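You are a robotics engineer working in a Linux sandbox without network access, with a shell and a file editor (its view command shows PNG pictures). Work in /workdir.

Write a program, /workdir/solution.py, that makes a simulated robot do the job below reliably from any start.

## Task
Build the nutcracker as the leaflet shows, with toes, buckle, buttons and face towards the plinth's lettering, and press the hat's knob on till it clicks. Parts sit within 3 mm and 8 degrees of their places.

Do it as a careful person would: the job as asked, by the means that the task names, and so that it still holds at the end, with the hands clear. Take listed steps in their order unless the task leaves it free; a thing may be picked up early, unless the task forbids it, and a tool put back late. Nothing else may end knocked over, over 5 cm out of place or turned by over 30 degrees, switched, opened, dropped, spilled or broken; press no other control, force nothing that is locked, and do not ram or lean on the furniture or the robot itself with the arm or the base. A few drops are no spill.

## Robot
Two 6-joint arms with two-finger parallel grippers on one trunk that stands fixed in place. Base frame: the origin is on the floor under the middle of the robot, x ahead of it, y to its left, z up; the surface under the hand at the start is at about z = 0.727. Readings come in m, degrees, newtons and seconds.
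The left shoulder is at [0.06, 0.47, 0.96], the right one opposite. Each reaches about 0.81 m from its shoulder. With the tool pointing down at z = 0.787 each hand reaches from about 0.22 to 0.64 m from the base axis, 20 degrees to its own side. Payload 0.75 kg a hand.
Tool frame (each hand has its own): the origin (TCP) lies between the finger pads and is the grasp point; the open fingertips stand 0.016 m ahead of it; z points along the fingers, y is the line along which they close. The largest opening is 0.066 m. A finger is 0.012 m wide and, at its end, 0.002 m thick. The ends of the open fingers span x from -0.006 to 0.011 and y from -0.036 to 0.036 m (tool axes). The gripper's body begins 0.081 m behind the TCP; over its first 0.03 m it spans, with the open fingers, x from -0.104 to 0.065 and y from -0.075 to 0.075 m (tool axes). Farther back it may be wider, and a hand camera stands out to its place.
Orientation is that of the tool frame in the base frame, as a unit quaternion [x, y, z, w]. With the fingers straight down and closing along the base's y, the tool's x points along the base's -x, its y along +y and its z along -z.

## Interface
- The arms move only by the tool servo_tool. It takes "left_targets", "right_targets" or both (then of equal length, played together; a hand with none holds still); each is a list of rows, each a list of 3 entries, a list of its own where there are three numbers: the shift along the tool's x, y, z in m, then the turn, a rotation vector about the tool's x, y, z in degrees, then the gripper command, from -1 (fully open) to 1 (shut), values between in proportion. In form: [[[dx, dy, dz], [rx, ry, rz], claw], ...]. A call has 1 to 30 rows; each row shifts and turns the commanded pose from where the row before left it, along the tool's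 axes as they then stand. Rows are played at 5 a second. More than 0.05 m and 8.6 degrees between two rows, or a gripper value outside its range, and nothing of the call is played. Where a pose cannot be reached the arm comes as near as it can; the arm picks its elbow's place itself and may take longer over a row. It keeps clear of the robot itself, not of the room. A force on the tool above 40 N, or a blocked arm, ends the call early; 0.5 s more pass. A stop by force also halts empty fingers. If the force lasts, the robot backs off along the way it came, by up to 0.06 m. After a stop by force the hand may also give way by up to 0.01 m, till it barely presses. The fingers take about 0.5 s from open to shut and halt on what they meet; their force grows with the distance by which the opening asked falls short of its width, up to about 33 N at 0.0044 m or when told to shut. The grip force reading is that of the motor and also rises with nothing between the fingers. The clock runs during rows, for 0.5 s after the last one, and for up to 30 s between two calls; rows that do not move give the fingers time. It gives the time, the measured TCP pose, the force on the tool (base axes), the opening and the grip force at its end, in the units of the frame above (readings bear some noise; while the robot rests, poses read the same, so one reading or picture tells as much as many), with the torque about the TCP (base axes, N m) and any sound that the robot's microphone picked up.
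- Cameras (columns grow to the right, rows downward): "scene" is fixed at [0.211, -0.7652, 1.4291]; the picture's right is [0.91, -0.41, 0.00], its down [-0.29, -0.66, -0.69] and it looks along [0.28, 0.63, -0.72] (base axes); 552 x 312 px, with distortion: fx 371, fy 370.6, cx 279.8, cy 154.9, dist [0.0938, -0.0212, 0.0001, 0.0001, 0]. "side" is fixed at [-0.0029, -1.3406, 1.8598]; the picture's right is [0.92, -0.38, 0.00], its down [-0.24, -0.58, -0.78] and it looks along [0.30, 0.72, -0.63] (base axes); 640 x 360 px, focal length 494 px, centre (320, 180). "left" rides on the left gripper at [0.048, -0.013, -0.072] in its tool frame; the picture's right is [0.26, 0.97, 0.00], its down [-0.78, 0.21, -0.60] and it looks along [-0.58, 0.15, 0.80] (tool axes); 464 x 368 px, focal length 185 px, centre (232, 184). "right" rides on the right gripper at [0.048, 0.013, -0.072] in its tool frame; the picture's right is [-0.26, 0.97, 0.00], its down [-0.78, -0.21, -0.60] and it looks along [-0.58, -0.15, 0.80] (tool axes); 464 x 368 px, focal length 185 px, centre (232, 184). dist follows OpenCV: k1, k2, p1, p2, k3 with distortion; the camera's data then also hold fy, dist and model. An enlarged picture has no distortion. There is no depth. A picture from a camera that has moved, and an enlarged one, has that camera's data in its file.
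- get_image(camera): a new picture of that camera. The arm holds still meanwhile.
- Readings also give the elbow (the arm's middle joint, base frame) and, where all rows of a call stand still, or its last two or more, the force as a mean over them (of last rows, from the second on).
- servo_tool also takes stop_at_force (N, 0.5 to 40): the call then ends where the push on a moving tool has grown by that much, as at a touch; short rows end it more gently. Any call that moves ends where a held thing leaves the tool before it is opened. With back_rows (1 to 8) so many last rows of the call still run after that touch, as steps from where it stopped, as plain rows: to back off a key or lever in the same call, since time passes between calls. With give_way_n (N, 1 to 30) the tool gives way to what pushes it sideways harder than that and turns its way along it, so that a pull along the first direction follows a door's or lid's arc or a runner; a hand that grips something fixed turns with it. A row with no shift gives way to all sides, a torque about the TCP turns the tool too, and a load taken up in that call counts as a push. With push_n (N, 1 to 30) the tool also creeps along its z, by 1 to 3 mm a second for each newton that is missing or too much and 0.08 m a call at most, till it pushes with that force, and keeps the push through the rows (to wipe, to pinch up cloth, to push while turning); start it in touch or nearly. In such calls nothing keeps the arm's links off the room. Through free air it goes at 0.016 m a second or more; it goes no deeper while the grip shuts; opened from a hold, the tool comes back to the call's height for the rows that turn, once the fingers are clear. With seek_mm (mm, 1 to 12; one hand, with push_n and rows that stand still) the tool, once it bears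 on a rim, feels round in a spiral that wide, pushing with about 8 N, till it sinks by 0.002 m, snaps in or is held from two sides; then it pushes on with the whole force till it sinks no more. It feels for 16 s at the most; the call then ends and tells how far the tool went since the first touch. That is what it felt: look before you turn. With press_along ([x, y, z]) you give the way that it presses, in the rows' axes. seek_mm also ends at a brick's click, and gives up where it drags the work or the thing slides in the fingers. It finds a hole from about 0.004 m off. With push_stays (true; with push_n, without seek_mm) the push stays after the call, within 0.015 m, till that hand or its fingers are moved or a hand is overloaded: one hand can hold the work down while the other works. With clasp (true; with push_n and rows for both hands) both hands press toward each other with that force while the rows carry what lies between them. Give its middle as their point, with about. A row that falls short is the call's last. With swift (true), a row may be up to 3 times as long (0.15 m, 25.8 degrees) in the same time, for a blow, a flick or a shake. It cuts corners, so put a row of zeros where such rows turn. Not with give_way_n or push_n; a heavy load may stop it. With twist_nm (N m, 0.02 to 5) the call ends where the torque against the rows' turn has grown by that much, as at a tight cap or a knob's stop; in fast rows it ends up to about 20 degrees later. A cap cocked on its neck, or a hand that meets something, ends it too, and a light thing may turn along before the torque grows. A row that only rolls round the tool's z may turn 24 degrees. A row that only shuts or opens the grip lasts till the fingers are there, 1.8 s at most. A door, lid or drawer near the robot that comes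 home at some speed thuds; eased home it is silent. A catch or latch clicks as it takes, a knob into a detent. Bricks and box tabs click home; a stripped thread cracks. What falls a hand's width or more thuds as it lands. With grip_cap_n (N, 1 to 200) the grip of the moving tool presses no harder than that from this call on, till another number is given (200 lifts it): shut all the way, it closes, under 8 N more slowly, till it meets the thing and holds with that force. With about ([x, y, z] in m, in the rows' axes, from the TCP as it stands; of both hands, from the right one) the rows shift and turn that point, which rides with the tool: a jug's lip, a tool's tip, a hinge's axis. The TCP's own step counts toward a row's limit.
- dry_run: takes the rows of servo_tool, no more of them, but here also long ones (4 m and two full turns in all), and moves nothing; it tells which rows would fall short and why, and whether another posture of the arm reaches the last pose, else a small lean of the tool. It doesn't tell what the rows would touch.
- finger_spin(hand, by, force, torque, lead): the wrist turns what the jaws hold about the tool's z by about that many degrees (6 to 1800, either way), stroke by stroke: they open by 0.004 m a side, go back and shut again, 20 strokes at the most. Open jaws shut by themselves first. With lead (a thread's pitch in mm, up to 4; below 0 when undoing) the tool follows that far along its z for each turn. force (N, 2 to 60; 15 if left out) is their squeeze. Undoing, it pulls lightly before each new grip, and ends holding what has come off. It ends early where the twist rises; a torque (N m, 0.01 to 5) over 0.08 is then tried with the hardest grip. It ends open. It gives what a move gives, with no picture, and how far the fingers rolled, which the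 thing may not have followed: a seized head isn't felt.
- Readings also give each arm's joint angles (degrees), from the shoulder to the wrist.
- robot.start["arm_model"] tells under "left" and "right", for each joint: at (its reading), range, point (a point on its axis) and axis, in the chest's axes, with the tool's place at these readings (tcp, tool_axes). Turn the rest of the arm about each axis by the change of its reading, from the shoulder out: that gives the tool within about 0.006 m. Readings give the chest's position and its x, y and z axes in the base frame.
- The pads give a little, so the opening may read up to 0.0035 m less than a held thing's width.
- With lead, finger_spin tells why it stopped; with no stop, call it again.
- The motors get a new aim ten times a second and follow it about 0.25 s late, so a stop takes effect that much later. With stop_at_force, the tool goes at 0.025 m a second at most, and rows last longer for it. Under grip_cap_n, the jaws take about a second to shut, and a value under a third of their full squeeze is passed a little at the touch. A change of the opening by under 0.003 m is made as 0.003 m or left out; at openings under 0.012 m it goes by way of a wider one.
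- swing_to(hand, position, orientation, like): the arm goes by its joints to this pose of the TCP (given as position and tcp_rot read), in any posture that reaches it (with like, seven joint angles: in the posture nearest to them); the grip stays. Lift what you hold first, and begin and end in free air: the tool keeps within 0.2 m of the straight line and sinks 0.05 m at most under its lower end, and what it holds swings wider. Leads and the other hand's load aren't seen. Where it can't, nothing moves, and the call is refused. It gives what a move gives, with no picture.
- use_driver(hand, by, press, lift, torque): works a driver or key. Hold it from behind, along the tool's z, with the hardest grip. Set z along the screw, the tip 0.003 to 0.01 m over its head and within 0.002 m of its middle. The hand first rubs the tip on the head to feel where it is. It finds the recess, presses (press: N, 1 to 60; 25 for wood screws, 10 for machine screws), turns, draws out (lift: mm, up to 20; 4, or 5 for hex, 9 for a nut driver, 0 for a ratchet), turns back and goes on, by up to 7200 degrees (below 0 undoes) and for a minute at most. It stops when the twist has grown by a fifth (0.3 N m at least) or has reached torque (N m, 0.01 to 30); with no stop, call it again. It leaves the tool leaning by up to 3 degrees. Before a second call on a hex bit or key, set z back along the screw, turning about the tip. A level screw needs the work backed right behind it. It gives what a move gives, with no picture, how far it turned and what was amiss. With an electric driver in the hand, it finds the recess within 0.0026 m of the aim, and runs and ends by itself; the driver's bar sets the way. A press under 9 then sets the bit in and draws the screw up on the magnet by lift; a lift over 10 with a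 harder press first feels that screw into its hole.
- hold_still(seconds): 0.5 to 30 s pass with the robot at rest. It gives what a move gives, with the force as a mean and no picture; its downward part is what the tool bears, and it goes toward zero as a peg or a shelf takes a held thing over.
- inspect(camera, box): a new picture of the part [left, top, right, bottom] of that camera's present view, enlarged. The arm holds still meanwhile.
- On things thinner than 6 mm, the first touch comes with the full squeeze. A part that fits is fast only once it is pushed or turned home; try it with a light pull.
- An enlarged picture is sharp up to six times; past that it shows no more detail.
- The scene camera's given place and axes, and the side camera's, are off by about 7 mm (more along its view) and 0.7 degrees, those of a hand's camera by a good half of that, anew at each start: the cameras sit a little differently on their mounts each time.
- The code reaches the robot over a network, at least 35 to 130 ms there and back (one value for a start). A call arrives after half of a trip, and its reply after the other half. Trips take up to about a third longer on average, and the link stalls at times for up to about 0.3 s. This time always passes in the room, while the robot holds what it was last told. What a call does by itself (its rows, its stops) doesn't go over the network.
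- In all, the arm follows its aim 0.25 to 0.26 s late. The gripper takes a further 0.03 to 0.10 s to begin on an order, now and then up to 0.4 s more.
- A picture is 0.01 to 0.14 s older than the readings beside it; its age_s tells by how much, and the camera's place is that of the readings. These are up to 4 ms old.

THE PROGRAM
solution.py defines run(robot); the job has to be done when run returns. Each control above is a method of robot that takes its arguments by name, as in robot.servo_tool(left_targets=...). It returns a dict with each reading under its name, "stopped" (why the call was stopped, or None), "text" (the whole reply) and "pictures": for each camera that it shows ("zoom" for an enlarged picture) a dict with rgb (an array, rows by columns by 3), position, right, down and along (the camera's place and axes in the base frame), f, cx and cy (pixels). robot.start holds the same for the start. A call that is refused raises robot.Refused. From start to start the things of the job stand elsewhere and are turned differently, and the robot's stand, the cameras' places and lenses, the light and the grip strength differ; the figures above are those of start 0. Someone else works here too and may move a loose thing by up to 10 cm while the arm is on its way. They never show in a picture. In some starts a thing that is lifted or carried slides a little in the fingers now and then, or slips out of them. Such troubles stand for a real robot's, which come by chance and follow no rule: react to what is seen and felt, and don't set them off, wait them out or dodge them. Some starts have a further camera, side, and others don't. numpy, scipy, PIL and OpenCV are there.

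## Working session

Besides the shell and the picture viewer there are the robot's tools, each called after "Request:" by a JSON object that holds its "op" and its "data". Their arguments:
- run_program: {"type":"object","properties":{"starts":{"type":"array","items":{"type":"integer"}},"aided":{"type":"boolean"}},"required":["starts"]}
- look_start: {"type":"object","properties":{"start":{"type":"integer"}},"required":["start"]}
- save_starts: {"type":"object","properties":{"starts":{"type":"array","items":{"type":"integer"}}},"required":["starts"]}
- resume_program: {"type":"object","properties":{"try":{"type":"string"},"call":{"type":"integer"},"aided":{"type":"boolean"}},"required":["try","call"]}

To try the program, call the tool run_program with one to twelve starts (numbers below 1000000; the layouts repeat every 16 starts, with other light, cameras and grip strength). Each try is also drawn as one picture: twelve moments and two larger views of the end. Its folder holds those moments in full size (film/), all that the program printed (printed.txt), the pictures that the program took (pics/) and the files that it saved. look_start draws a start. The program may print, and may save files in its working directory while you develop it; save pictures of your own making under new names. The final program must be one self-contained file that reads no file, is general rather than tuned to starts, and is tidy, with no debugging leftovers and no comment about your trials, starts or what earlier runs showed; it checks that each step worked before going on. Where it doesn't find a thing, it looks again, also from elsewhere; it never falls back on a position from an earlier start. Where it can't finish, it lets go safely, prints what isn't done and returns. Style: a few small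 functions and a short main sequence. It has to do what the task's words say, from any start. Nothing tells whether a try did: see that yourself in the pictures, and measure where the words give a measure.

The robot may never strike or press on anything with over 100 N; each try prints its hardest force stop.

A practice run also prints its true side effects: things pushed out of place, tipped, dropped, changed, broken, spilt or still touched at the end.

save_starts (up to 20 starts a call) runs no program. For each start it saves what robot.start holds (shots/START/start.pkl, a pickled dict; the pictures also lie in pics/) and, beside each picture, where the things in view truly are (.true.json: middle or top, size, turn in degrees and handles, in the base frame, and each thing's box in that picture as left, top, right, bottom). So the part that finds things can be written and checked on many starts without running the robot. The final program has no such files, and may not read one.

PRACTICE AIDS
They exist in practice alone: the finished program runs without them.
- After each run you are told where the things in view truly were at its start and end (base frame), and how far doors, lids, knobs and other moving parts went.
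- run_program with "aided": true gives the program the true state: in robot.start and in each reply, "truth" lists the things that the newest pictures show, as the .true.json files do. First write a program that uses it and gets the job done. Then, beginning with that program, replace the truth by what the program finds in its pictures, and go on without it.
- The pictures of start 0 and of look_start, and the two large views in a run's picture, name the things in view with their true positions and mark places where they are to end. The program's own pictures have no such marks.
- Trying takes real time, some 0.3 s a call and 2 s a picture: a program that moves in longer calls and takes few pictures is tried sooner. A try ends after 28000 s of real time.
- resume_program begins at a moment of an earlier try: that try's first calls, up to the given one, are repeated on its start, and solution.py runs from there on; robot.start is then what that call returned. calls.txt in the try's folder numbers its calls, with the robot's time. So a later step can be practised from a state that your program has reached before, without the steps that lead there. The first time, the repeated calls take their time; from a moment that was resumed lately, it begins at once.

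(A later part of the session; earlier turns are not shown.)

```bash
cd /workdir && cat src/d_arm.py src/e_planning.py
```

```text
# ---------------------------------------------------------------- the arms

UPPER_ARM, FOREARM, HAND = np.array([0.05955, 0, 0.3]), 0.3, 0.1997
LOW, HIGH = np.array([[-60, -100, 24, -168, 8, -168], [150, 69.3, 172, 168, 122, 168]]) * DEG
STIFFNESS = np.array([43, 265, 227, 78, 37, 10])  # N m / rad
DRAG = np.array([0.12, 0.8, 0.45, 0.25, 0.25, 0.3]) * DEG  # how far friction keeps each joint behind its aim
OPEN = 66 * MM


def rod(first, last):
    """Balls ([x, y, z, radius], given in mm) from first to last, close enough to form a rod."""
    first, span, shares = np.array(first), np.subtract(last, first), [0]
    while shares[-1] < 1:
        shares.append(shares[-1] + max(3, first[3] + span[3] * shares[-1]) / norm(span[:3]))
    return (first + np.outer(np.minimum(shares, 1), span)) * MM


def finger(side):
    wedge = block((-1.35, 8.65), (0, 1.5), (16,)) + block((-21.15, 19.15), (5.6, 26), (-38,))
    window = [(x, (16 - z) * 0.1037 + y, z) for x, z in ((2.35, -1.6), (-10.75, -37.5), (9.25, -37.5)) for y in (-0.02, 1)]
    return Shape(1.5, *[('black', np.array(points) * [1, side, 1]) for points in (wedge, window)])


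def knuckle(side):
    points = [(x + 17.6, z, y - 51.5) for x, y, z in lathe((12, 5), (12, 27))[::3]]
    points += block((-20.4, 20.6), (4, 25), (-37,)) + block((-29.4,), (5, 27), (-55, -75))
    return Shape(1000, ('black', np.array(points) * [1, side, 1]))


JAWS = [(side, piece(side)) for piece in (finger, knuckle) for side in SIDES]
PALM = Shape(1000, *[('black', block(*size)) for size in (((-32, 36), (-75, 75), (-103, -77)),
                                                          ((-112, -60), (-24, 24), (-135, -90)),
                                                          ((-70, 25), (-35, 35), (-220, -100)))])
SLEEVE = slab('black', (0, 300), (-35, 35), (-35, 35))
FINGER_BALLS = np.vstack([rod((3.7 + 4.2 * k, 0.9, 15.2, 0.9), (10.5 * k - 1, 15.8, -38, 10.4)) for k in (-1, 0, 1)]
                         + [rod((-18, 16, z, 12), (18, 16, z, 12)) for z in (-52, -70)])
PALM_BALLS = np.vstack([rod((x, -60, -89, 21), (x, 60, -89, 21)) for x in (-16, 20)]
                       + [rod((53, -13, -85, 20), (53, 13, -85, 20)), rod((-30, 0, -110, 33), (-88, 0, -112, 33)),
                          rod((-20, 0, -140, 55), (-20, 0, -195, 55))])
SLEEVE_BALLS = rod((0, 0, 0, 45), (270, 0, 0, 45))


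def jaws(tool, width):
    return [Body(shape, tool @ pose(at=side * Y * width / 2)) for side, shape in JAWS]


def carried(T, balls):
    """The balls (..., ball, 4) of a frame at the poses T (..., 4, 4)."""
    centres = balls[..., :3] @ np.swapaxes(T[..., :3, :3], -1, -2) + T[..., None, :3, 3]
    return np.concatenate([centres, np.broadcast_to(balls[..., 3:], centres[..., :1].shape)], -1)


def finger_balls(opening):
    balls = FINGER_BALLS + np.asarray(opening)[..., None, None] * [0, 0.5, 0, 0]
    return np.concatenate([balls, balls * [1, -1, 1, 1]], -2)


class Trouble(Exception):
    """A step did not go as planned."""


class Arm:
    """One arm with its camera. Its joints are the motors' readings plus offsets that calibrate() finds."""

    def __init__(self, robot, side):
        self.robot, self.side, self.reading = robot, side, robot.start
        self.sign = 1 if side == 'left' else -1
        self.shoulder = self.given_shoulder = pose(at=(0.06, 0.47 * self.sign, 0.96))
        self.aim = np.delete(robot.start['arm_model'][side]['at'], 2) * DEG
        self.sag, self.drag, self.way = np.array([0, -0.5, 0, 0, -0.2, 0]) * DEG, DRAG, np.ones(6)
        self.offsets, self.opening = np.zeros(6), OPEN
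        self.mount = self.given_mount = inv(self.pose) @ camera_pose(robot.start['pictures'][side])
        self.likely_mount = self.mount, spread(4, 0.4)
        self.lens = View(robot.start['pictures'][side], None)
        self.held, self.in_hand, self.taken_at, self.heard_click = None, None, None, False

    def links(self, joints):
        """Poses of the forearm and the tool at the joint angles (..., 6)."""
        q, up, ahead = np.moveaxis(joints, -1, 0), -self.sign * Z, -self.sign * X
        elbow = self.shoulder @ spin(up, q[0]) @ spin(Y, q[1]) @ pose(at=UPPER_ARM) @ spin(Y, q[2] - np.pi / 2)
        wrist = elbow @ pose(at=FOREARM * X) @ spin(ahead, q[3]) @ spin(Y, q[4]) @ spin(ahead, q[5])
        return elbow, wrist @ pose(Y * np.pi / 2, HAND * X)

    def forward(self, joints):
        return self.links(joints)[1]

    def inverse(self, T):
        """Joint angles for tool poses (..., 4, 4); out of reach, the elbow comes out straight."""
        T = inv(self.shoulder) @ T
        x, y, z = np.moveaxis(T[..., :3, 3] - HAND * T[..., :3, 2], -1, 0)
        upper, crook, out = norm(UPPER_ARM), np.arctan2(UPPER_ARM[0], UPPER_ARM[2]), np.hypot(x, y)
        bend = np.arccos(np.clip((out ** 2 + z ** 2 - upper ** 2 - FOREARM ** 2) / (2 * upper * FOREARM), -1, 1))
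        lean = np.arctan2(out, z) - np.arctan2(FOREARM * np.sin(bend), upper + FOREARM * np.cos(bend))
        M = spin(Y, np.pi / 2 - lean - bend) @ spin(Z, -np.arctan2(y, x)) @ T @ spin(Y, -np.pi / 2)
        return np.stack([-self.sign * np.arctan2(y, x), lean - crook, bend + crook,
                         -self.sign * np.arctan2(M[..., 1, 0], -M[..., 2, 0]), np.arccos(np.clip(M[..., 0, 0], -1, 1)),
                         -self.sign * np.arctan2(M[..., 0, 1], M[..., 0, 2])], -1)

    def read(self, name):
        return np.array(self.reading[f'{self.side}_{name}'])

    def motors(self, T):
        """The motors' angles at which the robot reports the tool pose T."""
        return self.inverse(self.shoulder @ inv(self.given_shoulder) @ T)

    @property
    def joints(self):
        return self.motors(pose(Rotation.from_quat(self.read('tcp_rot')).as_matrix(), self.read('position'))) + self.offsets

    @property
    def pose(self):
        return self.forward(self.joints)

    def balls(self, joints, opening):
        """Balls that enclose the forearm, the hand and its load at the joint angles (..., 6)."""
        forearm, tool = self.links(joints)
        balls = [carried(tool, finger_balls(opening)), carried(tool, PALM_BALLS), carried(forearm, SLEEVE_BALLS)]
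        if self.held:
            balls.append(carried(tool @ self.in_hand, self.held.shape.balls))
        return np.concatenate(balls, -2)

    def bodies(self, joints):
        """The fingers, the hand and the forearm at the joint angles."""
        forearm, tool = self.links(joints)
        return jaws(tool, self.read('grip_width')) + [Body(PALM, tool), Body(SLEEVE, forearm)]

    def note(self, reading):
        """Take in the reply to a move."""
        self.reading = reading
        trace('reading', self)  #DEV
        self.heard_click |= 'snap' in str(reading.get('heard'))
        if reading['stopped']:
            self.aim = self.joints - self.offsets
        if part := self.held:
            part.pose = self.pose @ self.in_hand
            if self.read('grip_width') < 4 * MM:
                self.held = None
                raise Trouble(f'the {part.name} is not in the fingers')
        if reading['stopped']:
            raise Trouble(f'the {self.side} arm was stopped: {reading["stopped"]}')

    def play(self, aims):
        """Command the motors through a list of joint angles, a row each."""
        poses = self.forward(np.vstack([self.aim, aims]))
        claw = 1.0 if self.held else float(np.clip(1 - 2 * self.opening / OPEN, -1, 1))
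        rows = [[step[:3, 3].tolist(), Rotation.from_matrix(step[:3, :3]).as_rotvec(degrees=True).tolist(), claw]
                for step in inv(poses[:-1]) @ poses[1:]]
        reading = self.robot.servo_tool(**{f'{self.side}_targets': rows})
        self.aim = np.array(aims[-1])
        self.note(reading)

    def anchor(self):
        """Command the present aim outright, so that the errors of relative rows do not add up."""
        T = self.given_shoulder @ inv(self.shoulder) @ self.forward(self.aim)
        try:
            self.note(self.robot.swing_to(hand=self.side, position=T[:3, 3].tolist(),
                                          orientation=Rotation.from_matrix(T[:3, :3]).as_quat().tolist(),
                                          like=np.insert(self.aim / DEG, 2, 0).tolist()))
        except self.robot.Refused as refusal:
            trace('REFUSED', str(refusal)[:200])  #DEV
            self.play([self.aim] * 2)

    def glide(self, aim, pace=1.0, rest=2):
        """Ease the motors to an aim."""
        poses = self.forward(np.linspace(self.aim, aim, 9))
        steps = offset(poses[:-1], poses[1:]) * 8 * np.pi / 2
        count = int(max(norm(steps[:, :3], axis=1).max() / 0.045, norm(steps[:, 3:], axis=1).max() / (8 * DEG),
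                        np.abs(aim - self.aim).max() / (7 * DEG)) / pace) + 1
        if count + rest > 30:
            self.glide((self.aim + aim) / 2, pace, 0)
            return self.glide(aim, pace, rest)
        share = (1 - np.cos(np.pi * np.minimum(np.arange(1, count + rest + 1) / count, 1))) / 2
        self.play(self.aim + share[:, None] * (aim - self.aim))

    def move(self, joints, pace=0.3, learning=0.6):
        """Go to joint angles, aiming past them by the lag that each joint has shown in that direction."""
        self.way = np.where(np.abs(joints - self.joints) > 0.03 * DEG, np.sign(joints - self.joints), self.way)
        self.glide(joints - self.offsets + self.sag + self.way * self.drag, pace, 1)
        miss, before = learning * np.clip(joints - self.joints, -DEG, DEG), self.drag
        self.drag = np.clip(before + self.way * miss / 2, 0.3 * DRAG, 1.4 * DRAG)
        self.sag = self.sag + miss - self.way * (self.drag - before)

    def slide(self, goal, step=15 * MM):
        """Go straight to a tool pose, correcting the course after every step."""
        start = self.pose
        span = offset(start, goal)
        count = int(max(norm(span[:3]), 0.1 * norm(span[3:])) / step + 0.99)
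        for k in range(1, count + 1):
            self.move(self.inverse(moved(start, span * k / count)))

    def settle(self, goal, tolerance, tries=8):
        """Correct the tool's position till it is within tolerance of the goal, or twice that in height."""
        for _ in range(tries):
            if norm(offset(self.pose, goal)[:3] * [1, 1, 0.5]) < tolerance:
                return
            self.move(self.inverse(goal))
            trace('settle', self, goal)  #DEV

    def press(self, goal, force, stir=0.0, aside=(0, 0, 0)):
        """Push down from a tool pose with a force, circling out to stir, in the way that the soft joints give."""
        joints = self.inverse(goal)
        jacobian = offset(goal, self.forward(joints + 1e-4 * np.eye(6)))[:, :3] / 1e-4
        by_force = jacobian / STIFFNESS[:, None]
        by_shift = by_force @ inv(jacobian.T @ by_force)
        down = self.sag + np.sign(self.inverse(raised(goal, -MM)) - joints) * self.drag
        aim = joints - self.offsets + down - force * by_force[:, 2] + by_shift @ aside
        self.glide(aim, 0.3, 1)
        if stir:
            circles = spin(Z, np.arange(20))[:, :3, 0] * np.interp(np.arange(20), (0, 6, 13, 19), (0, 1, 1, 0))[:, None]
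            self.play(aim + stir * circles @ by_shift.T)

    def grip(self, opening):
        self.opening = min(opening, OPEN)
        self.play([self.aim] * 3)


class Shot(Body):
    """An arm's camera where it stands now."""

    def __init__(self, arm, in_the_way):
        self.arm, self.in_the_way = arm, in_the_way
        self.motors, self.width = arm.joints - arm.offsets, arm.read('grip_width')
        super().__init__(None, self.expected)
        self.frame = arm.lens.through(self)

    @property
    def expected(self):
        """The camera's pose by the arm's joints."""
        return self.arm.forward(self.motors + self.arm.offsets) @ self.arm.mount

    @property
    def blockers(self):
        return jaws(self.pose @ inv(self.arm.mount), self.width) + self.in_the_way

    def picture(self, box):
        return self.arm.robot.inspect(camera=self.arm.side, box=np.round(box, 2).tolist())['pictures']['zoom']

    def panorama(self):
        """All that the camera sees, joined from four enlarged quarters."""
        half = np.tile(self.frame.size / 2, 2)
        quarters = [[self.picture(half * (x, y, x + 1, y + 1)) for x in (0, 1)] for y in (0, 1)]
        rgb = join(*[join(left['rgb'], right['rgb'], 1) for left, right in quarters], 0)
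        return View({**quarters[0][0], 'rgb': rgb}, self)

    def close_up(self, points, margin=15 * MM):
        """An enlarged view of the points and so much around them."""
        size, (pixels, depth) = self.frame.size, self.frame.project(points)
        pixels = np.clip(pixels, 0, size)
        share = (np.ptp(pixels, axis=0) + 2 * margin * self.frame.f / depth.mean()) / size
        half = size / 2 * np.clip(share.max(), 1 / 6, 1)
        middle = np.clip((pixels.min(0) + pixels.max(0)) / 2, half, size - half)
        return View(self.picture(np.r_[middle - half, middle + half]), self)


# ---------------------------------------------------------------- planning

PARK = np.array([0, -35, 100, 0, 95, 0]) * DEG
TOUR = np.array([[5, -20, 125, 15, 35, 155], [-5, 15, 80, 10, 115, -5], [20, 10, 80, -15, 100, -80],
                 [55, 25, 65, -20, 60, -140], [45, -10, 120, -35, 40, -130]]) * DEG
RAISES = np.array([[0, s, e, 0, 0, 0] for s, e in ((0, 0), (-7, 0), (-20, 0), (-15, 22), (-35, 20), (-55, 45))]) * DEG
TURNS = spin(Z, np.arange(0, 360, 10) * DEG)
BACK, LIFT, HOVER, GAP = 50 * MM, 40 * MM, 20 * MM, 10 * MM
RANDOM = np.random.default_rng(0)


def slack(joints):
    """How far the joints are from their nearest limit."""
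    return np.minimum(joints - LOW, HIGH - joints).min(-1)


def route(arm, goal, obstacles):
    """Joint angles to pass through on a short way to the goal that keeps well clear of the obstacles."""
    start = arm.joints
    least = min(0, *clearance(arm.balls(np.array([start, goal]), arm.opening), obstacles)) - MM
    above = [*(start + RAISES[1:]), *(goal + RAISES[1:]), PARK]
    strays = [end + RANDOM.normal(0, 15 * DEG, 6) for end in (start, goal) for _ in range(7)]
    for stops, margin in (([], 25 * MM), (above, least), (above + strays, least)):
        nodes = np.array([start, goal] + [np.clip(stop, LOW, HIGH) for stop in stops])
        pairs = np.triu_indices(len(nodes), 1)
        balls = arm.balls(np.linspace(nodes[pairs[0]], nodes[pairs[1]], 30), arm.opening)
        steps = norm(np.gradient(balls[..., ::9, :3], axis=0), axis=-1).max(-1)
        gaps = clearance(balls, obstacles, 45 * MM)
        costs, narrowest = np.zeros((2, len(nodes), len(nodes)))
        costs[pairs] = 0.1 + (steps * (1 + 300 * np.exp((steps / 2 - gaps) / (5 * MM)))).sum(0)
        narrowest[pairs] = narrowest[pairs[::-1]] = gaps.min(0)
        following, path = dijkstra(costs, False, 1, True)[1], [0]
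        while path[-1] != 1:
            path.append(following[path[-1]])
        if narrowest[path[:-1], path[1:]].min() > margin:
            return nodes[path[1:]]
    raise Trouble(f'no free way for the {arm.side} arm')


def viewpoints(arm, points, distances, obstacles):
    """Postures from which the arm's camera has all the points in its frame."""
    tools = np.tile(np.eye(4), (8000, 1, 1))
    tools[:, :3, :3] = Rotation.random(len(tools), RANDOM).as_matrix()
    in_tool = arm.mount[:3, 3] + RANDOM.uniform(*distances, (len(tools), 1)) * [-0.32, 0, 0.95]
    tools[:, :3, 3] = (points.min(0) + points.max(0)) / 2 - (tools[:, :3, :3] @ in_tool[..., None])[..., 0]
    joints = arm.inverse(tools)
    joints = joints[(slack(joints) > 0) & (joints[:, 2] > 35 * DEG) & (np.abs(joints[:, 3]) < 110 * DEG)]
    joints = joints[clearance(arm.balls(joints, arm.opening), obstacles, 40 * MM) > 35 * MM]
    return [q for q in joints[:200] if arm.lens.through(Body(None, arm.forward(q) @ arm.mount)).shows(points, 15).all()]


@functools.cache
def grasps(kind):
    """Tool poses in a part's frame (by turn about its axis and by style), their jaw widths and their costs."""
    height, wide, narrow = np.array(WAISTS[kind]) * MM
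    depths = {8 * MM: 0, 3.5 * MM: 0.6, 3 * MM - narrow / 3: 16}  # how far the fingertips pass the axis, and its cost
    leans = [spin(Y, np.pi - lean * DEG) for lean in range(0, 151, 10)]
    hands = [spin(Z, roll) @ pose(at=(-3.7 * MM, 0, depth - 16 * MM)) for roll in (0, np.pi) for depth in depths]
    length = SHAPES[kind].corners[:, 2].max()
    holds = [raised(lean, height) for lean in leans] + [raised(spin(X, np.pi / 2), length / 2)]
    poses = TURNS[:, None] @ np.array([hold @ hand for hold in holds for hand in hands])
    across, along, endwise = np.moveaxis(np.abs(poses[..., :3, 1]), -1, 0)
    widths = 2 * np.hypot(wide * across, narrow * along) + length * endwise
    costs = (np.resize(list(depths.values()), poses.shape[1]) + 0.25 * np.arccos(-poses[..., 2, 2]) ** 2 + 3 * endwise
             + (wide > narrow) * (2 * along + 1.5) * across)
    part = [Body(SHAPES[kind], pose())]
    closed = clearance(carried(poses, finger_balls(widths)), part) > -1.5 * MM
    entering = clearance(carried(np.array([poses @ pose(at=-Z * BACK * k) for k in (0.15, 0.3, 0.5, 0.75)]),
                                 finger_balls(widths + GAP)), part).min(0) > MM
    return poses, widths, np.where(closed & entering & (widths < OPEN - 6 * MM), costs, np.inf)


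def drawn_out(kind, T):
    """The shift that brings a part at the pose T out from under the edge of the robot's stand."""
    return pose(at=X * max(0, 0.19 - apply(T, SHAPES[kind].corners)[:, 0].min()))


def grasp_costs(arm, kind, T, lift, obstacles):
    """What it costs the arm to take or leave a part at the pose T with each of its grasps."""
    (poses, widths, own), shares = grasps(kind), (0, 0.15, 0.35, 0.6, 1)
    joints = arm.inverse(np.array([T @ poses @ pose(at=-Z * BACK * k) for k in shares]
                                  + [drawn_out(kind, T) @ raised(T, lift * k) @ poses for k in shares]))
    usable = np.isfinite(own) & (slack(joints).min(0) > 0) & (np.ptp(joints, axis=0).max(-1) < 70 * DEG)
    opening = np.array([np.minimum(widths + GAP, OPEN)] * 5 + [widths] * 5)
    usable[usable] = clearance(arm.balls(joints[0, usable], widths[usable]), obstacles, 2 * MM) > MM
    gaps = clearance(arm.balls(joints[:, usable], opening[:, usable]), obstacles, 12 * MM).min(0)
    costs = np.full(own.shape, np.inf)
    costs[usable] = np.where(gaps > MM, (5 * MM / gaps) ** 2, np.inf) + 2 * np.exp(-slack(joints[:, usable]).min(0) / (8 * DEG))
    return costs + own / 2


def stations(arms, kind, T, any_turn, lift, obstacles):
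    """The pose T, or all its turns about the part's axis, each with its costs by arm and grasp."""
    costs = np.array([grasp_costs(arm, kind, T, lift, obstacles) for arm in arms])
    return [(T @ turn, np.roll(costs, -k, 1)) for k, turn in enumerate(TURNS if any_turn else TURNS[:1])]


def cheapest_carry(start, goals, rests):
    """Of the ways from the costs start to a goal, by way of up to two rests: the cost and the first carry."""
    places = goals + rests
    costs = np.array([costs.ravel() for _, costs in places], np.float32)
    onward = np.r_[np.zeros(len(goals)), np.full(len(rests), np.inf)].astype(np.float32)
    for _ in range(2):
        onward[len(goals):] = 2 + (costs[len(goals):] + (costs + onward[:, None]).min(0)).min(1)
    total = costs + onward[:, None] + start.ravel().astype(np.float32)
    place, choice = np.unravel_index(total.argmin(), total.shape)
    return total[place, choice], np.unravel_index(choice, start.shape), places[place][0], place < len(goals)
```

```bash
cd /workdir && cat src/f_bench.py src/g_calibration.py src/h_finding.py
```

```text
# ---------------------------------------------------------------- the bench and what is known of it

TABLE = slab('table', (0, 1200), (-1200, 1200), (-60, -12))
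STAND = Body(Shape(1000, ('none', block((-200, 179), (-700, 700), (800, 836)) + block((-200, 165), (-700, 700), (772,))),
                   *[disc('none', 85, 836, 1000, at=(60, 470 * s)) for s in SIDES]), pose())
UNSEEN = Body(Shape(1000, ('none', block((100, 1000), (-1000, 1000), (0, 830))),
                    ('none', block((660, 1000), (-1000, 1000), (0, 1010)))), pose())


class Bench:
    """The two arms and the things before them."""

    def __init__(self, robot):
        self.arms = [Arm(robot, side) for side in ('left', 'right')]
        self.plinth, self.board = Body(PLINTH, pose(at=0.74 * Z), 'plinth'), Body(BOARD, pose(), 'board')
        self.fixtures, self.loose, self.built = [STAND, UNSEEN], [], []

    @property
    def table(self):
        return Body(TABLE, pose(at=self.plinth.pose[2, 3] * Z))

    @property
    def step(self):
        """The leaflet's next step: the kind of part, what it goes on, its seat there and how far it slides down."""
        kind, on, seat, entry = STEPS[len(self.built)]
        base = next(body for body in [self.plinth] + self.built if body.name == on)
        return kind, base, pose(at=np.array(seat) * MM), entry * MM

    def shift_work(self, shift):
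        for body in [self.plinth] + self.built:
            body.pose = shift @ body.pose

    def scene(self, *without):
        bodies = [self.table, self.board, self.plinth] + self.fixtures + self.loose + self.built
        return [body for body in bodies if body not in without]

    def other(self, arm):
        return self.arms[arm is self.arms[0]]

    def obstacles(self, arm, ahead=()):
        """What an arm has to keep clear of; the other arm counts as it stands and at the tool poses ahead of it."""
        other = self.other(arm)
        postures = [other.joints, *map(other.inverse, ahead)]
        return self.scene(arm.held) + [body for joints in postures for body in other.bodies(joints)]

    def travel(self, arm, joints):
        if joints is PARK and np.abs(joints - arm.joints).max() < 3 * DEG:
            return
        for stop in route(arm, joints, self.obstacles(arm)):
            arm.move(stop, pace=1, learning=0)
        arm.anchor()

    def shoot(self, arm):
        other = self.other(arm)
        return Shot(arm, other.bodies(other.joints))

    def tour(self):
        """Views of the whole table, by one arm after the other."""
        views = []
        for arm in self.arms:
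            self.travel(self.other(arm), PARK)
            arm.opening = OPEN
            postures = TOUR + RANDOM.uniform(-3, 3, TOUR.shape) * DEG
            for joints in postures[clearance(arm.balls(postures, OPEN), self.obstacles(arm)) > 25 * MM]:
                self.travel(arm, joints)
                views.append(self.shoot(arm).panorama())
        return views

    def face(self, arm, bodies, points, known, along=None, ahead=()):
        """Shoot the points from where the arm's camera adds most to what the known views tell of the bodies."""
        scene, others, obstacles = self.scene(), self.shoot(arm).in_the_way, self.obstacles(arm, ahead)
        so_far = [sum((4 * Outline(view, body, scene).information() for view in known), spread(2, 6)) for body in bodies]

        def doubt(joints):
            eye = Body(None, arm.forward(joints) @ arm.mount)
            eye.blockers = jaws(arm.forward(joints), arm.opening) + others
            view = arm.lens.through(eye)
            total = sum(np.diag(inv(weight + Outline(view, body, scene).information())) @ np.repeat([1, body.shape.radius ** 2], 3)
                        for body, weight in zip(bodies, so_far))
            return total + (0.05 * MM * norm(joints - arm.joints)) ** 2

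        postures = viewpoints(arm, points, (0.14, 0.3), obstacles)
        if len(postures) < 20:
            postures += viewpoints(arm, points, (0.3, 0.45), obstacles)
        if along is not None:
            postures = sorted(postures, key=lambda q: abs(unit((arm.forward(q) @ arm.mount)[:3, 3] - points[0]) @ along))[-15:]
        if not postures:
            raise Trouble(f'the {arm.side} camera cannot face the {bodies[0].name}')
        self.travel(arm, min(postures[:70], key=doubt))
        return self.shoot(arm)

    def free_spots(self, part):
        """The freest place in each of twelve fields of the board, the handiest first."""
        middles, spots = block(range(-250, 251, 100), (-65, 65), (0,)), []
        for field in apply(self.board.pose, np.array(middles)[:, None] * MM + grid(60 * MM, 10 * MM, (X, Y))):
            free = np.minimum(room(field + 10 * MM * Z, self.scene(part)[2:]), part.shape.radius + 50 * MM)
            merit = free - 0.2 * norm(field[:, :2] - (0.35, 0), axis=1)
            spots.append((-merit.max(), *field[merit.argmax()]))
        return np.array(sorted(spots))[:, 1:]

    def stands(self, part):
        """Poses in which a part can stand on the board."""
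        return np.vstack([pose(at=spot) @ TURNS for spot in self.free_spots(part)])

    def plan(self, part, seat=None, entry=0):
        """The next carry of a part toward its seat, or else a free place: arm, grasp, width, place, whether the last."""
        def options(places, any_turn, lift=LIFT):
            return [each for T in places for each in stations(self.arms, part.name, T, any_turn, lift, self.scene(part))]

        spots, round_part, rests = [pose(at=spot) for spot in self.free_spots(part)], part.name not in KEYED, []
        sunk = min(room(part.corners, [self.board, self.table]).min(), 0)
        start = options([raised(part.pose, -sunk)], False)[0][1]
        goals = options(spots[:4], True) if seat is None else options([seat], round_part, entry + HOVER)
        best = cheapest_carry(start, goals, rests)
        if best[0] > 5:
            rests += options(spots, True)
            best = cheapest_carry(start, goals, rests)
        if best[0] > 11 and abs(part.pose[2, 2]) < 0.3:
            lying = pose(at=-np.r_[part.middle[:2], part.corners[:, 2].min()]) @ part.pose
            rests += options([spot @ turn @ lying for spot in spots[:5] for turn in TURNS[::4]], round_part)
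            best = cheapest_carry(start, goals, rests)
        cost, (arm, *grasp), place, home = best
        if not np.isfinite(cost):
            raise Trouble(f'no grasp takes the {part.name} to its place')
        poses, widths, _ = grasps(part.name)
        trace('plan', part.name, cost, arm, grasp, home)  #DEV
        return self.arms[arm], poses[tuple(grasp)], widths[tuple(grasp)], place, home


# ---------------------------------------------------------------- calibrating the arms on the plinth

Fix = collections.namedtuple('Fix', 'shot eye weight')


def green_patches(view, height):
    """Poses of the plinth that would explain the green patches in a view."""
    red, green, blue = np.log(view.smooth + 40.0).transpose(2, 0, 1)
    mask = cv2.morphologyEx(np.uint8(green - np.maximum(red, blue) > 0.08), cv2.MORPH_OPEN, np.ones((3, 3)))
    for contour in cv2.findContours(mask, cv2.RETR_EXTERNAL, cv2.CHAIN_APPROX_SIMPLE)[0]:
        rays, eye = view.rays(contour[:, 0]), view.eye.pose[:3, 3]
        ground = eye + rays * (height + 20 * MM - eye[2]) / np.minimum(rays[:, 2:], -0.01)
        middle, sides, angle = cv2.minAreaRect(ground[:, :2].astype(np.float32))
        if 0.07 < min(sides) < 0.2 and 0.12 < max(sides) < 0.25:
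            yield from (pose(Z * (angle + turn) * DEG, (*middle, height)) for turn in range(0, 360, 90))


def fixes_in(bench, views):
    """Where the cameras were in the plinth's frame, for those of the views that show the plinth."""
    for view in views:
        probe, shot = Body(PLINTH, bench.plinth.pose), view.eye
        guesses = [probe.pose, *green_patches(view, probe.pose[2, 3])]
        seen = search([view], probe, [probe], guesses, grid(20 * MM, 4 * MM), 4 * MM, spread(20, 4))
        if seen > 0.35 and view.shows(probe.corners[:8]).sum() > 4:
            outlines, covariance = fit([view], [probe], [probe], {shot: (shot.pose, spread(15, 3))}, 2 * MM)
            trace('fix', seen, support(outlines, probe))  #DEV
            if support(outlines, probe) > 0.6:
                yield Fix(shot, inv(probe.pose) @ shot.pose, np.linalg.cholesky(inv(covariance + inv(BY_JOINTS))).T)


def adjust(bench, fixes):
    """Find the plinth's pose and the errors of the arms that explain the fixes; gives the fixes that agree."""
    if not fixes:
        raise Trouble('the plinth was not found')
    fixes = sorted(fixes, key=lambda fix: fix.shot.arm.side)
    plinth = fixes[-1].shot.expected @ inv(fixes[-1].eye)
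    plinth = pose(Z * np.arctan2(plinth[1, 0], plinth[0, 0]), plinth[:3, 3])
    start = [(arm.offsets, arm.mount, arm.shoulder) for arm in bench.arms]

    def misses(change):
        bench.plinth.pose, doubts, found = moved(plinth, np.r_[change[:3], 0, 0, change[3]]), [], []
        for arm, (offsets, mount, shoulder), own in zip(bench.arms, start, change[4:].reshape(2, 3, 6)):
            arm.offsets, arm.mount, arm.shoulder = offsets + own[0], moved(mount, own[1]), moved(shoulder, own[2])
            doubts += [arm.offsets / DEG / (0.7, 0.5, 0.5, 3, 2, 3),
                       offset(arm.likely_mount[0], arm.mount) @ np.sqrt(arm.likely_mount[1]),
                       offset(arm.given_shoulder, arm.shoulder) @ np.sqrt(spread(3, 0.3))]
            if its := [(fix.shot.motors, fix.eye, fix.weight) for fix in fixes if fix.shot.arm is arm]:
                motors, eyes, weights = map(np.array, zip(*its))
                errors = offset(arm.forward(motors + arm.offsets) @ arm.mount, bench.plinth.pose @ eyes)
                found += list((weights @ errors[..., None])[..., 0])
        return np.concatenate(found + doubts)

    best = least_squares(misses, np.zeros(40), loss='soft_l1', f_scale=2, x_scale=0.01, max_nfev=20)
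    worst = np.abs(misses(best.x)).reshape(-1, 6).max(1)[:len(fixes)]
    trace('adjust', worst)  #DEV
    return fixes if worst.max() < 7 else adjust(bench, [fix for fix, miss in zip(fixes, worst) if miss < worst.max()])


def measure_mount(arm, views):
    """Measure where a camera sits on its hand from how it sees the fingers."""
    eye, hands = Body(None, arm.mount), {view: jaws(pose(), view.eye.width) for view in views if view.eye.arm is arm}
    eye.pose = pose(at=-sum(sweep([view.through(eye)], hand[:2], hand, grid(10 * MM, MM), MM)[0]
                            for view, hand in hands.items()) / len(hands)) @ eye.pose
    for reach in np.array([2, 0.8, 0.4]) * MM:
        outlines = [outline for view, hand in hands.items()
                    for outline in outlines_of([view.through(eye)], hand[:2], hand, reach)]
        solve(outlines, {eye: (arm.mount, spread(3, 0.4))}, reach * np.geomspace(1, 0.3, 5))
    arm.likely_mount = eye.pose, spread(0.15, 0.15, 0.3, 0.15, 0.15, 0.1)


def circle_plinth(bench, arm):
    """Close views of the plinth from postures that differ as much as can be."""
    bench.travel(bench.other(arm), PARK)
    arm.opening, done = OPEN, list(TOUR)
    postures = viewpoints(arm, bench.plinth.corners, (0.22, 0.34), bench.obstacles(arm))
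    for _ in postures[:10]:
        done.append(max(postures, key=lambda joints: norm((joints - done) * [2, 2, 2, 1, 1, 0.5], axis=1).min()))
        bench.travel(arm, done[-1])
        yield bench.shoot(arm).close_up(bench.plinth.corners)


def calibrate(bench):
    """Learn how the arms truly stand from the plinth, anew if that was moved meanwhile; gives views of the table."""
    for _ in range(3):
        views = bench.tour()
        fixes = adjust(bench, list(fixes_in(bench, views)))
        for arm in bench.arms[::-1]:
            wanted = 9 - sum(fix.shot.arm is arm for fix in fixes)
            fixes += itertools.islice(fixes_in(bench, circle_plinth(bench, arm)), wanted)
            measure_mount(arm, views)
        fixes = adjust(bench, fixes)
        trace('calibrated', bench, 0, fixes)  #DEV
        if min(sum(fix.shot.arm is arm for fix in fixes) for arm in bench.arms) > 6:
            for view in views:
                view.eye.pose = view.eye.expected
            return views
    raise Trouble('the plinth was not seen well enough')


# ---------------------------------------------------------------- finding things

RESTING = spread(10, 10, 3, 6, 6, 20)
LEVEL = spread(20, 20, 0.3, 0.1, 0.1, 5)
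SEEN, STILL_THERE = 0.27, 0.2  # the least ratings at which a find, and a fit where a thing was left, are believed


@functools.cache
def restings(kind):
    """The ways in which a part can rest with its middle over the origin, upright first, each in all its turns."""
    shape, ways = SHAPES[kind], []
    faces = ConvexHull(shape.corners - shape.middle).equations
    for down in [-Z, X, Z] + [-X, Y, -Y] * (kind in KEYED):
        *down, depth = faces[(faces[:, :3] @ down / faces[:, 3]).argmin()]
        T = pose(Rotation.align_vectors(-Z, down)[0].as_matrix(), -depth * Z) @ pose(at=-shape.middle)
        ways.append(TURNS[::2 if kind in KEYED or abs(down[2]) < 0.9 else 36] @ T)
    return ways


def overlay(views, images, points, scene):
    """For each view, its image's values at a grid of points, masked where these are hidden."""
    layers = []
    for view, image in zip(views, images):
        (pixels, depth), seen = view.project(points), view.shows(points)
        seen[seen] = view.cast(scene, pixels[seen])[0] * depth[seen] < 1
        hidden = cv2.dilate(np.uint8(~seen), np.ones((5, 5)))
        values = np.atleast_3d(sample(image, pixels))
        layers.append(np.ma.array(values, mask=hidden[..., None] + 0 * values))
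    return np.ma.stack(layers)


def find_work(bench, views):
    """Find the plinth again, with what is built on it."""
    before = bench.plinth.pose
    seen = search(views, bench.plinth, [bench.plinth] + bench.built, before @ spin(Z, np.arange(-30, 31, 10) * DEG),
                  grid(0.16, 6 * MM, (X, Y)), 5 * MM, LEVEL)
    found, bench.plinth.pose = bench.plinth.pose, before
    trace('work', seen, fmt(offset(before, found)[:3] * 1000))  #DEV
    if seen < SEEN:
        raise Trouble('the plinth is not to be seen')
    bench.shift_work(found @ inv(before))


def find_furnishings(bench, views):
    """Find the board under the plinth and the leaflet behind it, in a picture of the table as from above."""
    level = bench.plinth.pose[2, 3] - 6 * MM
    points = np.array(block(range(1000, 100, -3), range(750, -750, -3), (level / MM,))).reshape(300, 500, 3) * MM
    rgb = np.ma.median(overlay(views, [view.smooth for view in views], points, [STAND]), 0)
    rgb = rgb.data[tuple(ndimage.distance_transform_edt(rgb.mask[..., 0], return_indices=True)[1])]
    warmth = np.clip(np.log((rgb[..., :1] + 10) / (rgb[..., 2:] + 10)), 0.15, 0.8)
    rgb = 150 + warmth * [80, 0, -80]
    above = View(dict(rgb=rgb, f=1 / MM, cx=250, cy=150), Body(None, pose(-np.c_[Y, X, Z], (0.55, 0, level + 3))))
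    board, lip = bench.board, Body(slab('white', (-210, 210), (0, 100), (0, 10), 5), None)
    search([above], board, [board, bench.table], pose(at=bench.plinth.pose[:3, 3]) @ spin(Z, np.arange(-180, 0, 4) * DEG),
           grid(0.18, 12 * MM, (X, Y)), 10 * MM, LEVEL)
    priors = {board: (board.pose, LEVEL), **{view.eye: (view.eye.expected, spread(1.5, 0.3)) for view in views}}
    fit(views, [board, bench.plinth], [board, bench.table, bench.plinth] + bench.built, priors, 6 * MM)
    behind = [board.pose @ pose(Z * turn * DEG, (x, 0.3, -12 * MM)) for turn in range(-40, 41, 5) for x in (-0.22, 0, 0.22)]
    seen = search([above], lip, [lip, bench.table], behind, grid(0.17, 12 * MM, (X, Y)), 10 * MM, LEVEL)
    trace('furnishings', above, board, lip, seen)  #DEV
    bench.fixtures = [STAND, Body(LEAFLET, lip.pose)]


def bumps(bench, views):
    """Points on and around the board at which the views agree that something small stands out, the plainest first."""
    points = np.array(block(range(-520, 521, 4), range(-240, 301, 4), (6,))).reshape(261, -1, 3) * MM
    points, solid = apply(bench.board.pose, points), [bench.plinth] + bench.fixtures + bench.built
    points[room(points, [bench.plinth]) < 0] += 30 * MM * Z
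    blobs = [cv2.blur(sum(cv2.cornerMinEigenVal(colour, 21) for colour in cv2.split(view.smooth)), (11, 11))
             for view in views]
    layers = np.ma.log(overlay(views, blobs, points, solid)[..., 0] / 3e-5 + 1)
    strength = ndimage.gaussian_filter((layers.sum(0) / (layers.count(0) + 0.5)).filled(0), 2)
    strength -= 0.7 * ndimage.grey_opening(strength, 32)
    trace('bump', strength)  #DEV
    peaks = (strength == ndimage.maximum_filter(strength, 7)) & (strength > 0.7)
    return points[peaks][np.argsort(-strength[peaks])][:45]


def clear_views(bench, views, point):
    """The pieces around a point of the views that show it from near and from aside."""
    def hindrance(view):
        near = point + grid(20 * MM, 20 * MM) + 20 * MM * Z
        pixels, depth = view.project(near)
        hidden = (view.cast(bench.scene()[2:], pixels)[0] * depth > 1) | ~view.shows(near)
        return depth.mean() + hidden.mean() + 0.4 * unit(view.eye.pose[:3, 3] - point)[2] ** 6

    return [view.around(point, 0.11) for view in sorted(views, key=hindrance)[:3] if view.shows(point)]


def orient(views, part, scene, eyes=()):
    """Fit a part again in all its turns about its own axis, and end for end if it lies; rates the fit."""
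    turns, length = TURNS[::2 if part.name in KEYED else 36], part.shape.corners[:, 2].max()
    if abs(part.pose[2, 2]) < 0.5:
        turns = np.vstack([turns, pose(X * np.pi, length * Z) @ turns])
    return search(views, part, scene, part.pose @ turns, grid(4.5 * MM, 1.5 * MM), 1.2 * MM, RESTING, eyes)


def try_kind(bench, views, point, kind, upright, reach=12 * MM):
    """A part of that kind, upright or not, as it best explains the views near a point; and how well it does."""
    part, place = Body(SHAPES[kind], None, kind), pose(at=point - 6 * MM * Z)
    scene = [body for body in bench.scene() if room(point, [body]) < 0.08] + [part]
    size, (standing, *others) = part.shape.radius, restings(kind)
    shifts = grid(reach + 0.45 * size, 2.5 * MM + 0.06 * size, (X, Y))
    shifts = np.vstack([shifts - drop * MM * Z for drop in (0, 6, 12)])
    local = apply(inv(bench.board.pose), point)
    for axis in np.flatnonzero(np.abs(np.abs(local) - BOARD.half)[:2] < size):
        others.append(spin(np.cross(Z, bench.board.pose[:3, axis]), np.sign(local[axis]) * 20 * DEG) @ standing)
    poses = place @ (standing if upright else np.vstack(others))
    rating = search(views, part, scene, poses, shifts, 1.5 * MM + 0.04 * size, RESTING)
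    rating = orient(views, part, scene) if rating > SEEN else rating
    sunk = room(part.corners, [bench.board, bench.table]) < -3 * MM
    return rating * (1 - sunk.mean()) ** 2, part


def best_kit(bench, found, least):
    """The best rated of the found parts, as many of each kind as are not built in yet, and the kinds that lack."""
    parts, lacking = [], collections.Counter(step[0] for step in STEPS[len(bench.built):])
    for rating, part in sorted(found, key=lambda pair: -pair[0]):
        if rating > least and lacking[part.name] and room(part.middle, parts) > 0.6 * part.shape.half.min():
            parts.append(part)
            lacking[part.name] -= 1
    return parts, list(+lacking)


def survey(bench, views):
    """Find the work, the board, the leaflet and the loose parts in views of the whole table."""
    find_work(bench, views)
    find_furnishings(bench, views)
    bench.loose, found, (_, base, seat, _) = [], [], bench.step
    points = [*bumps(bench, views), apply(base.pose @ seat, 8 * MM * Z)]
    for upright, (rank, point) in itertools.product((True, False), enumerate(points)):
        sure, lacking = best_kit(bench, found, np.interp(rank, (10, 24), (0.5, 0.39)))
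        if lacking and room(point, sure) > 8 * MM:
            pieces = clear_views(bench, views, point)
            found += [try_kind(bench, pieces, point, kind, upright) for kind in lacking]
    bench.loose = best_kit(bench, found, SEEN)[0]
    trace('survey', bench, views, found)  #DEV


def examine(bench, part):
    """Look closely at a loose part from two sides, first at its front or its end; gives the arm that looks."""
    arm, views, point = min(bench.arms, key=lambda arm: norm(arm.shoulder[:3, 3] - part.middle)), [], part.middle
    bench.travel(bench.other(arm), PARK)
    arm.opening = OPEN
    for along in (part.pose[:3, 1 if part.name in KEYED else 2], None):
        views.append(bench.face(arm, [part], part.corners, views, along).close_up(part.corners, 35 * MM))
    before = part.pose  #DEV
    search(views, part, bench.scene(), [part.pose], grid(14 * MM, 2 * MM), 2 * MM, RESTING)
    seen = orient(views, part, bench.scene(), [views[1].eye])
    if seen < 2 * SEEN:  # it may have rolled or fallen over
        point[2] = bench.board.pose[2, 3] + 6 * MM
        bench.loose.remove(part)
        for rating, other in [try_kind(bench, views, point, part.name, upright, 40 * MM) for upright in (True, False)]:
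            trace('other', seen, rating)  #DEV
            if rating > seen + 0.1:
                seen, part.pose = rating, other.pose
        bench.loose.append(part)
    trace('observe', 'examine', views, bench.scene(), [part], [before], [seen])  #DEV
    if seen < SEEN:
        raise Trouble(f'the {part.name} is not where it was seen')
    return arm
```

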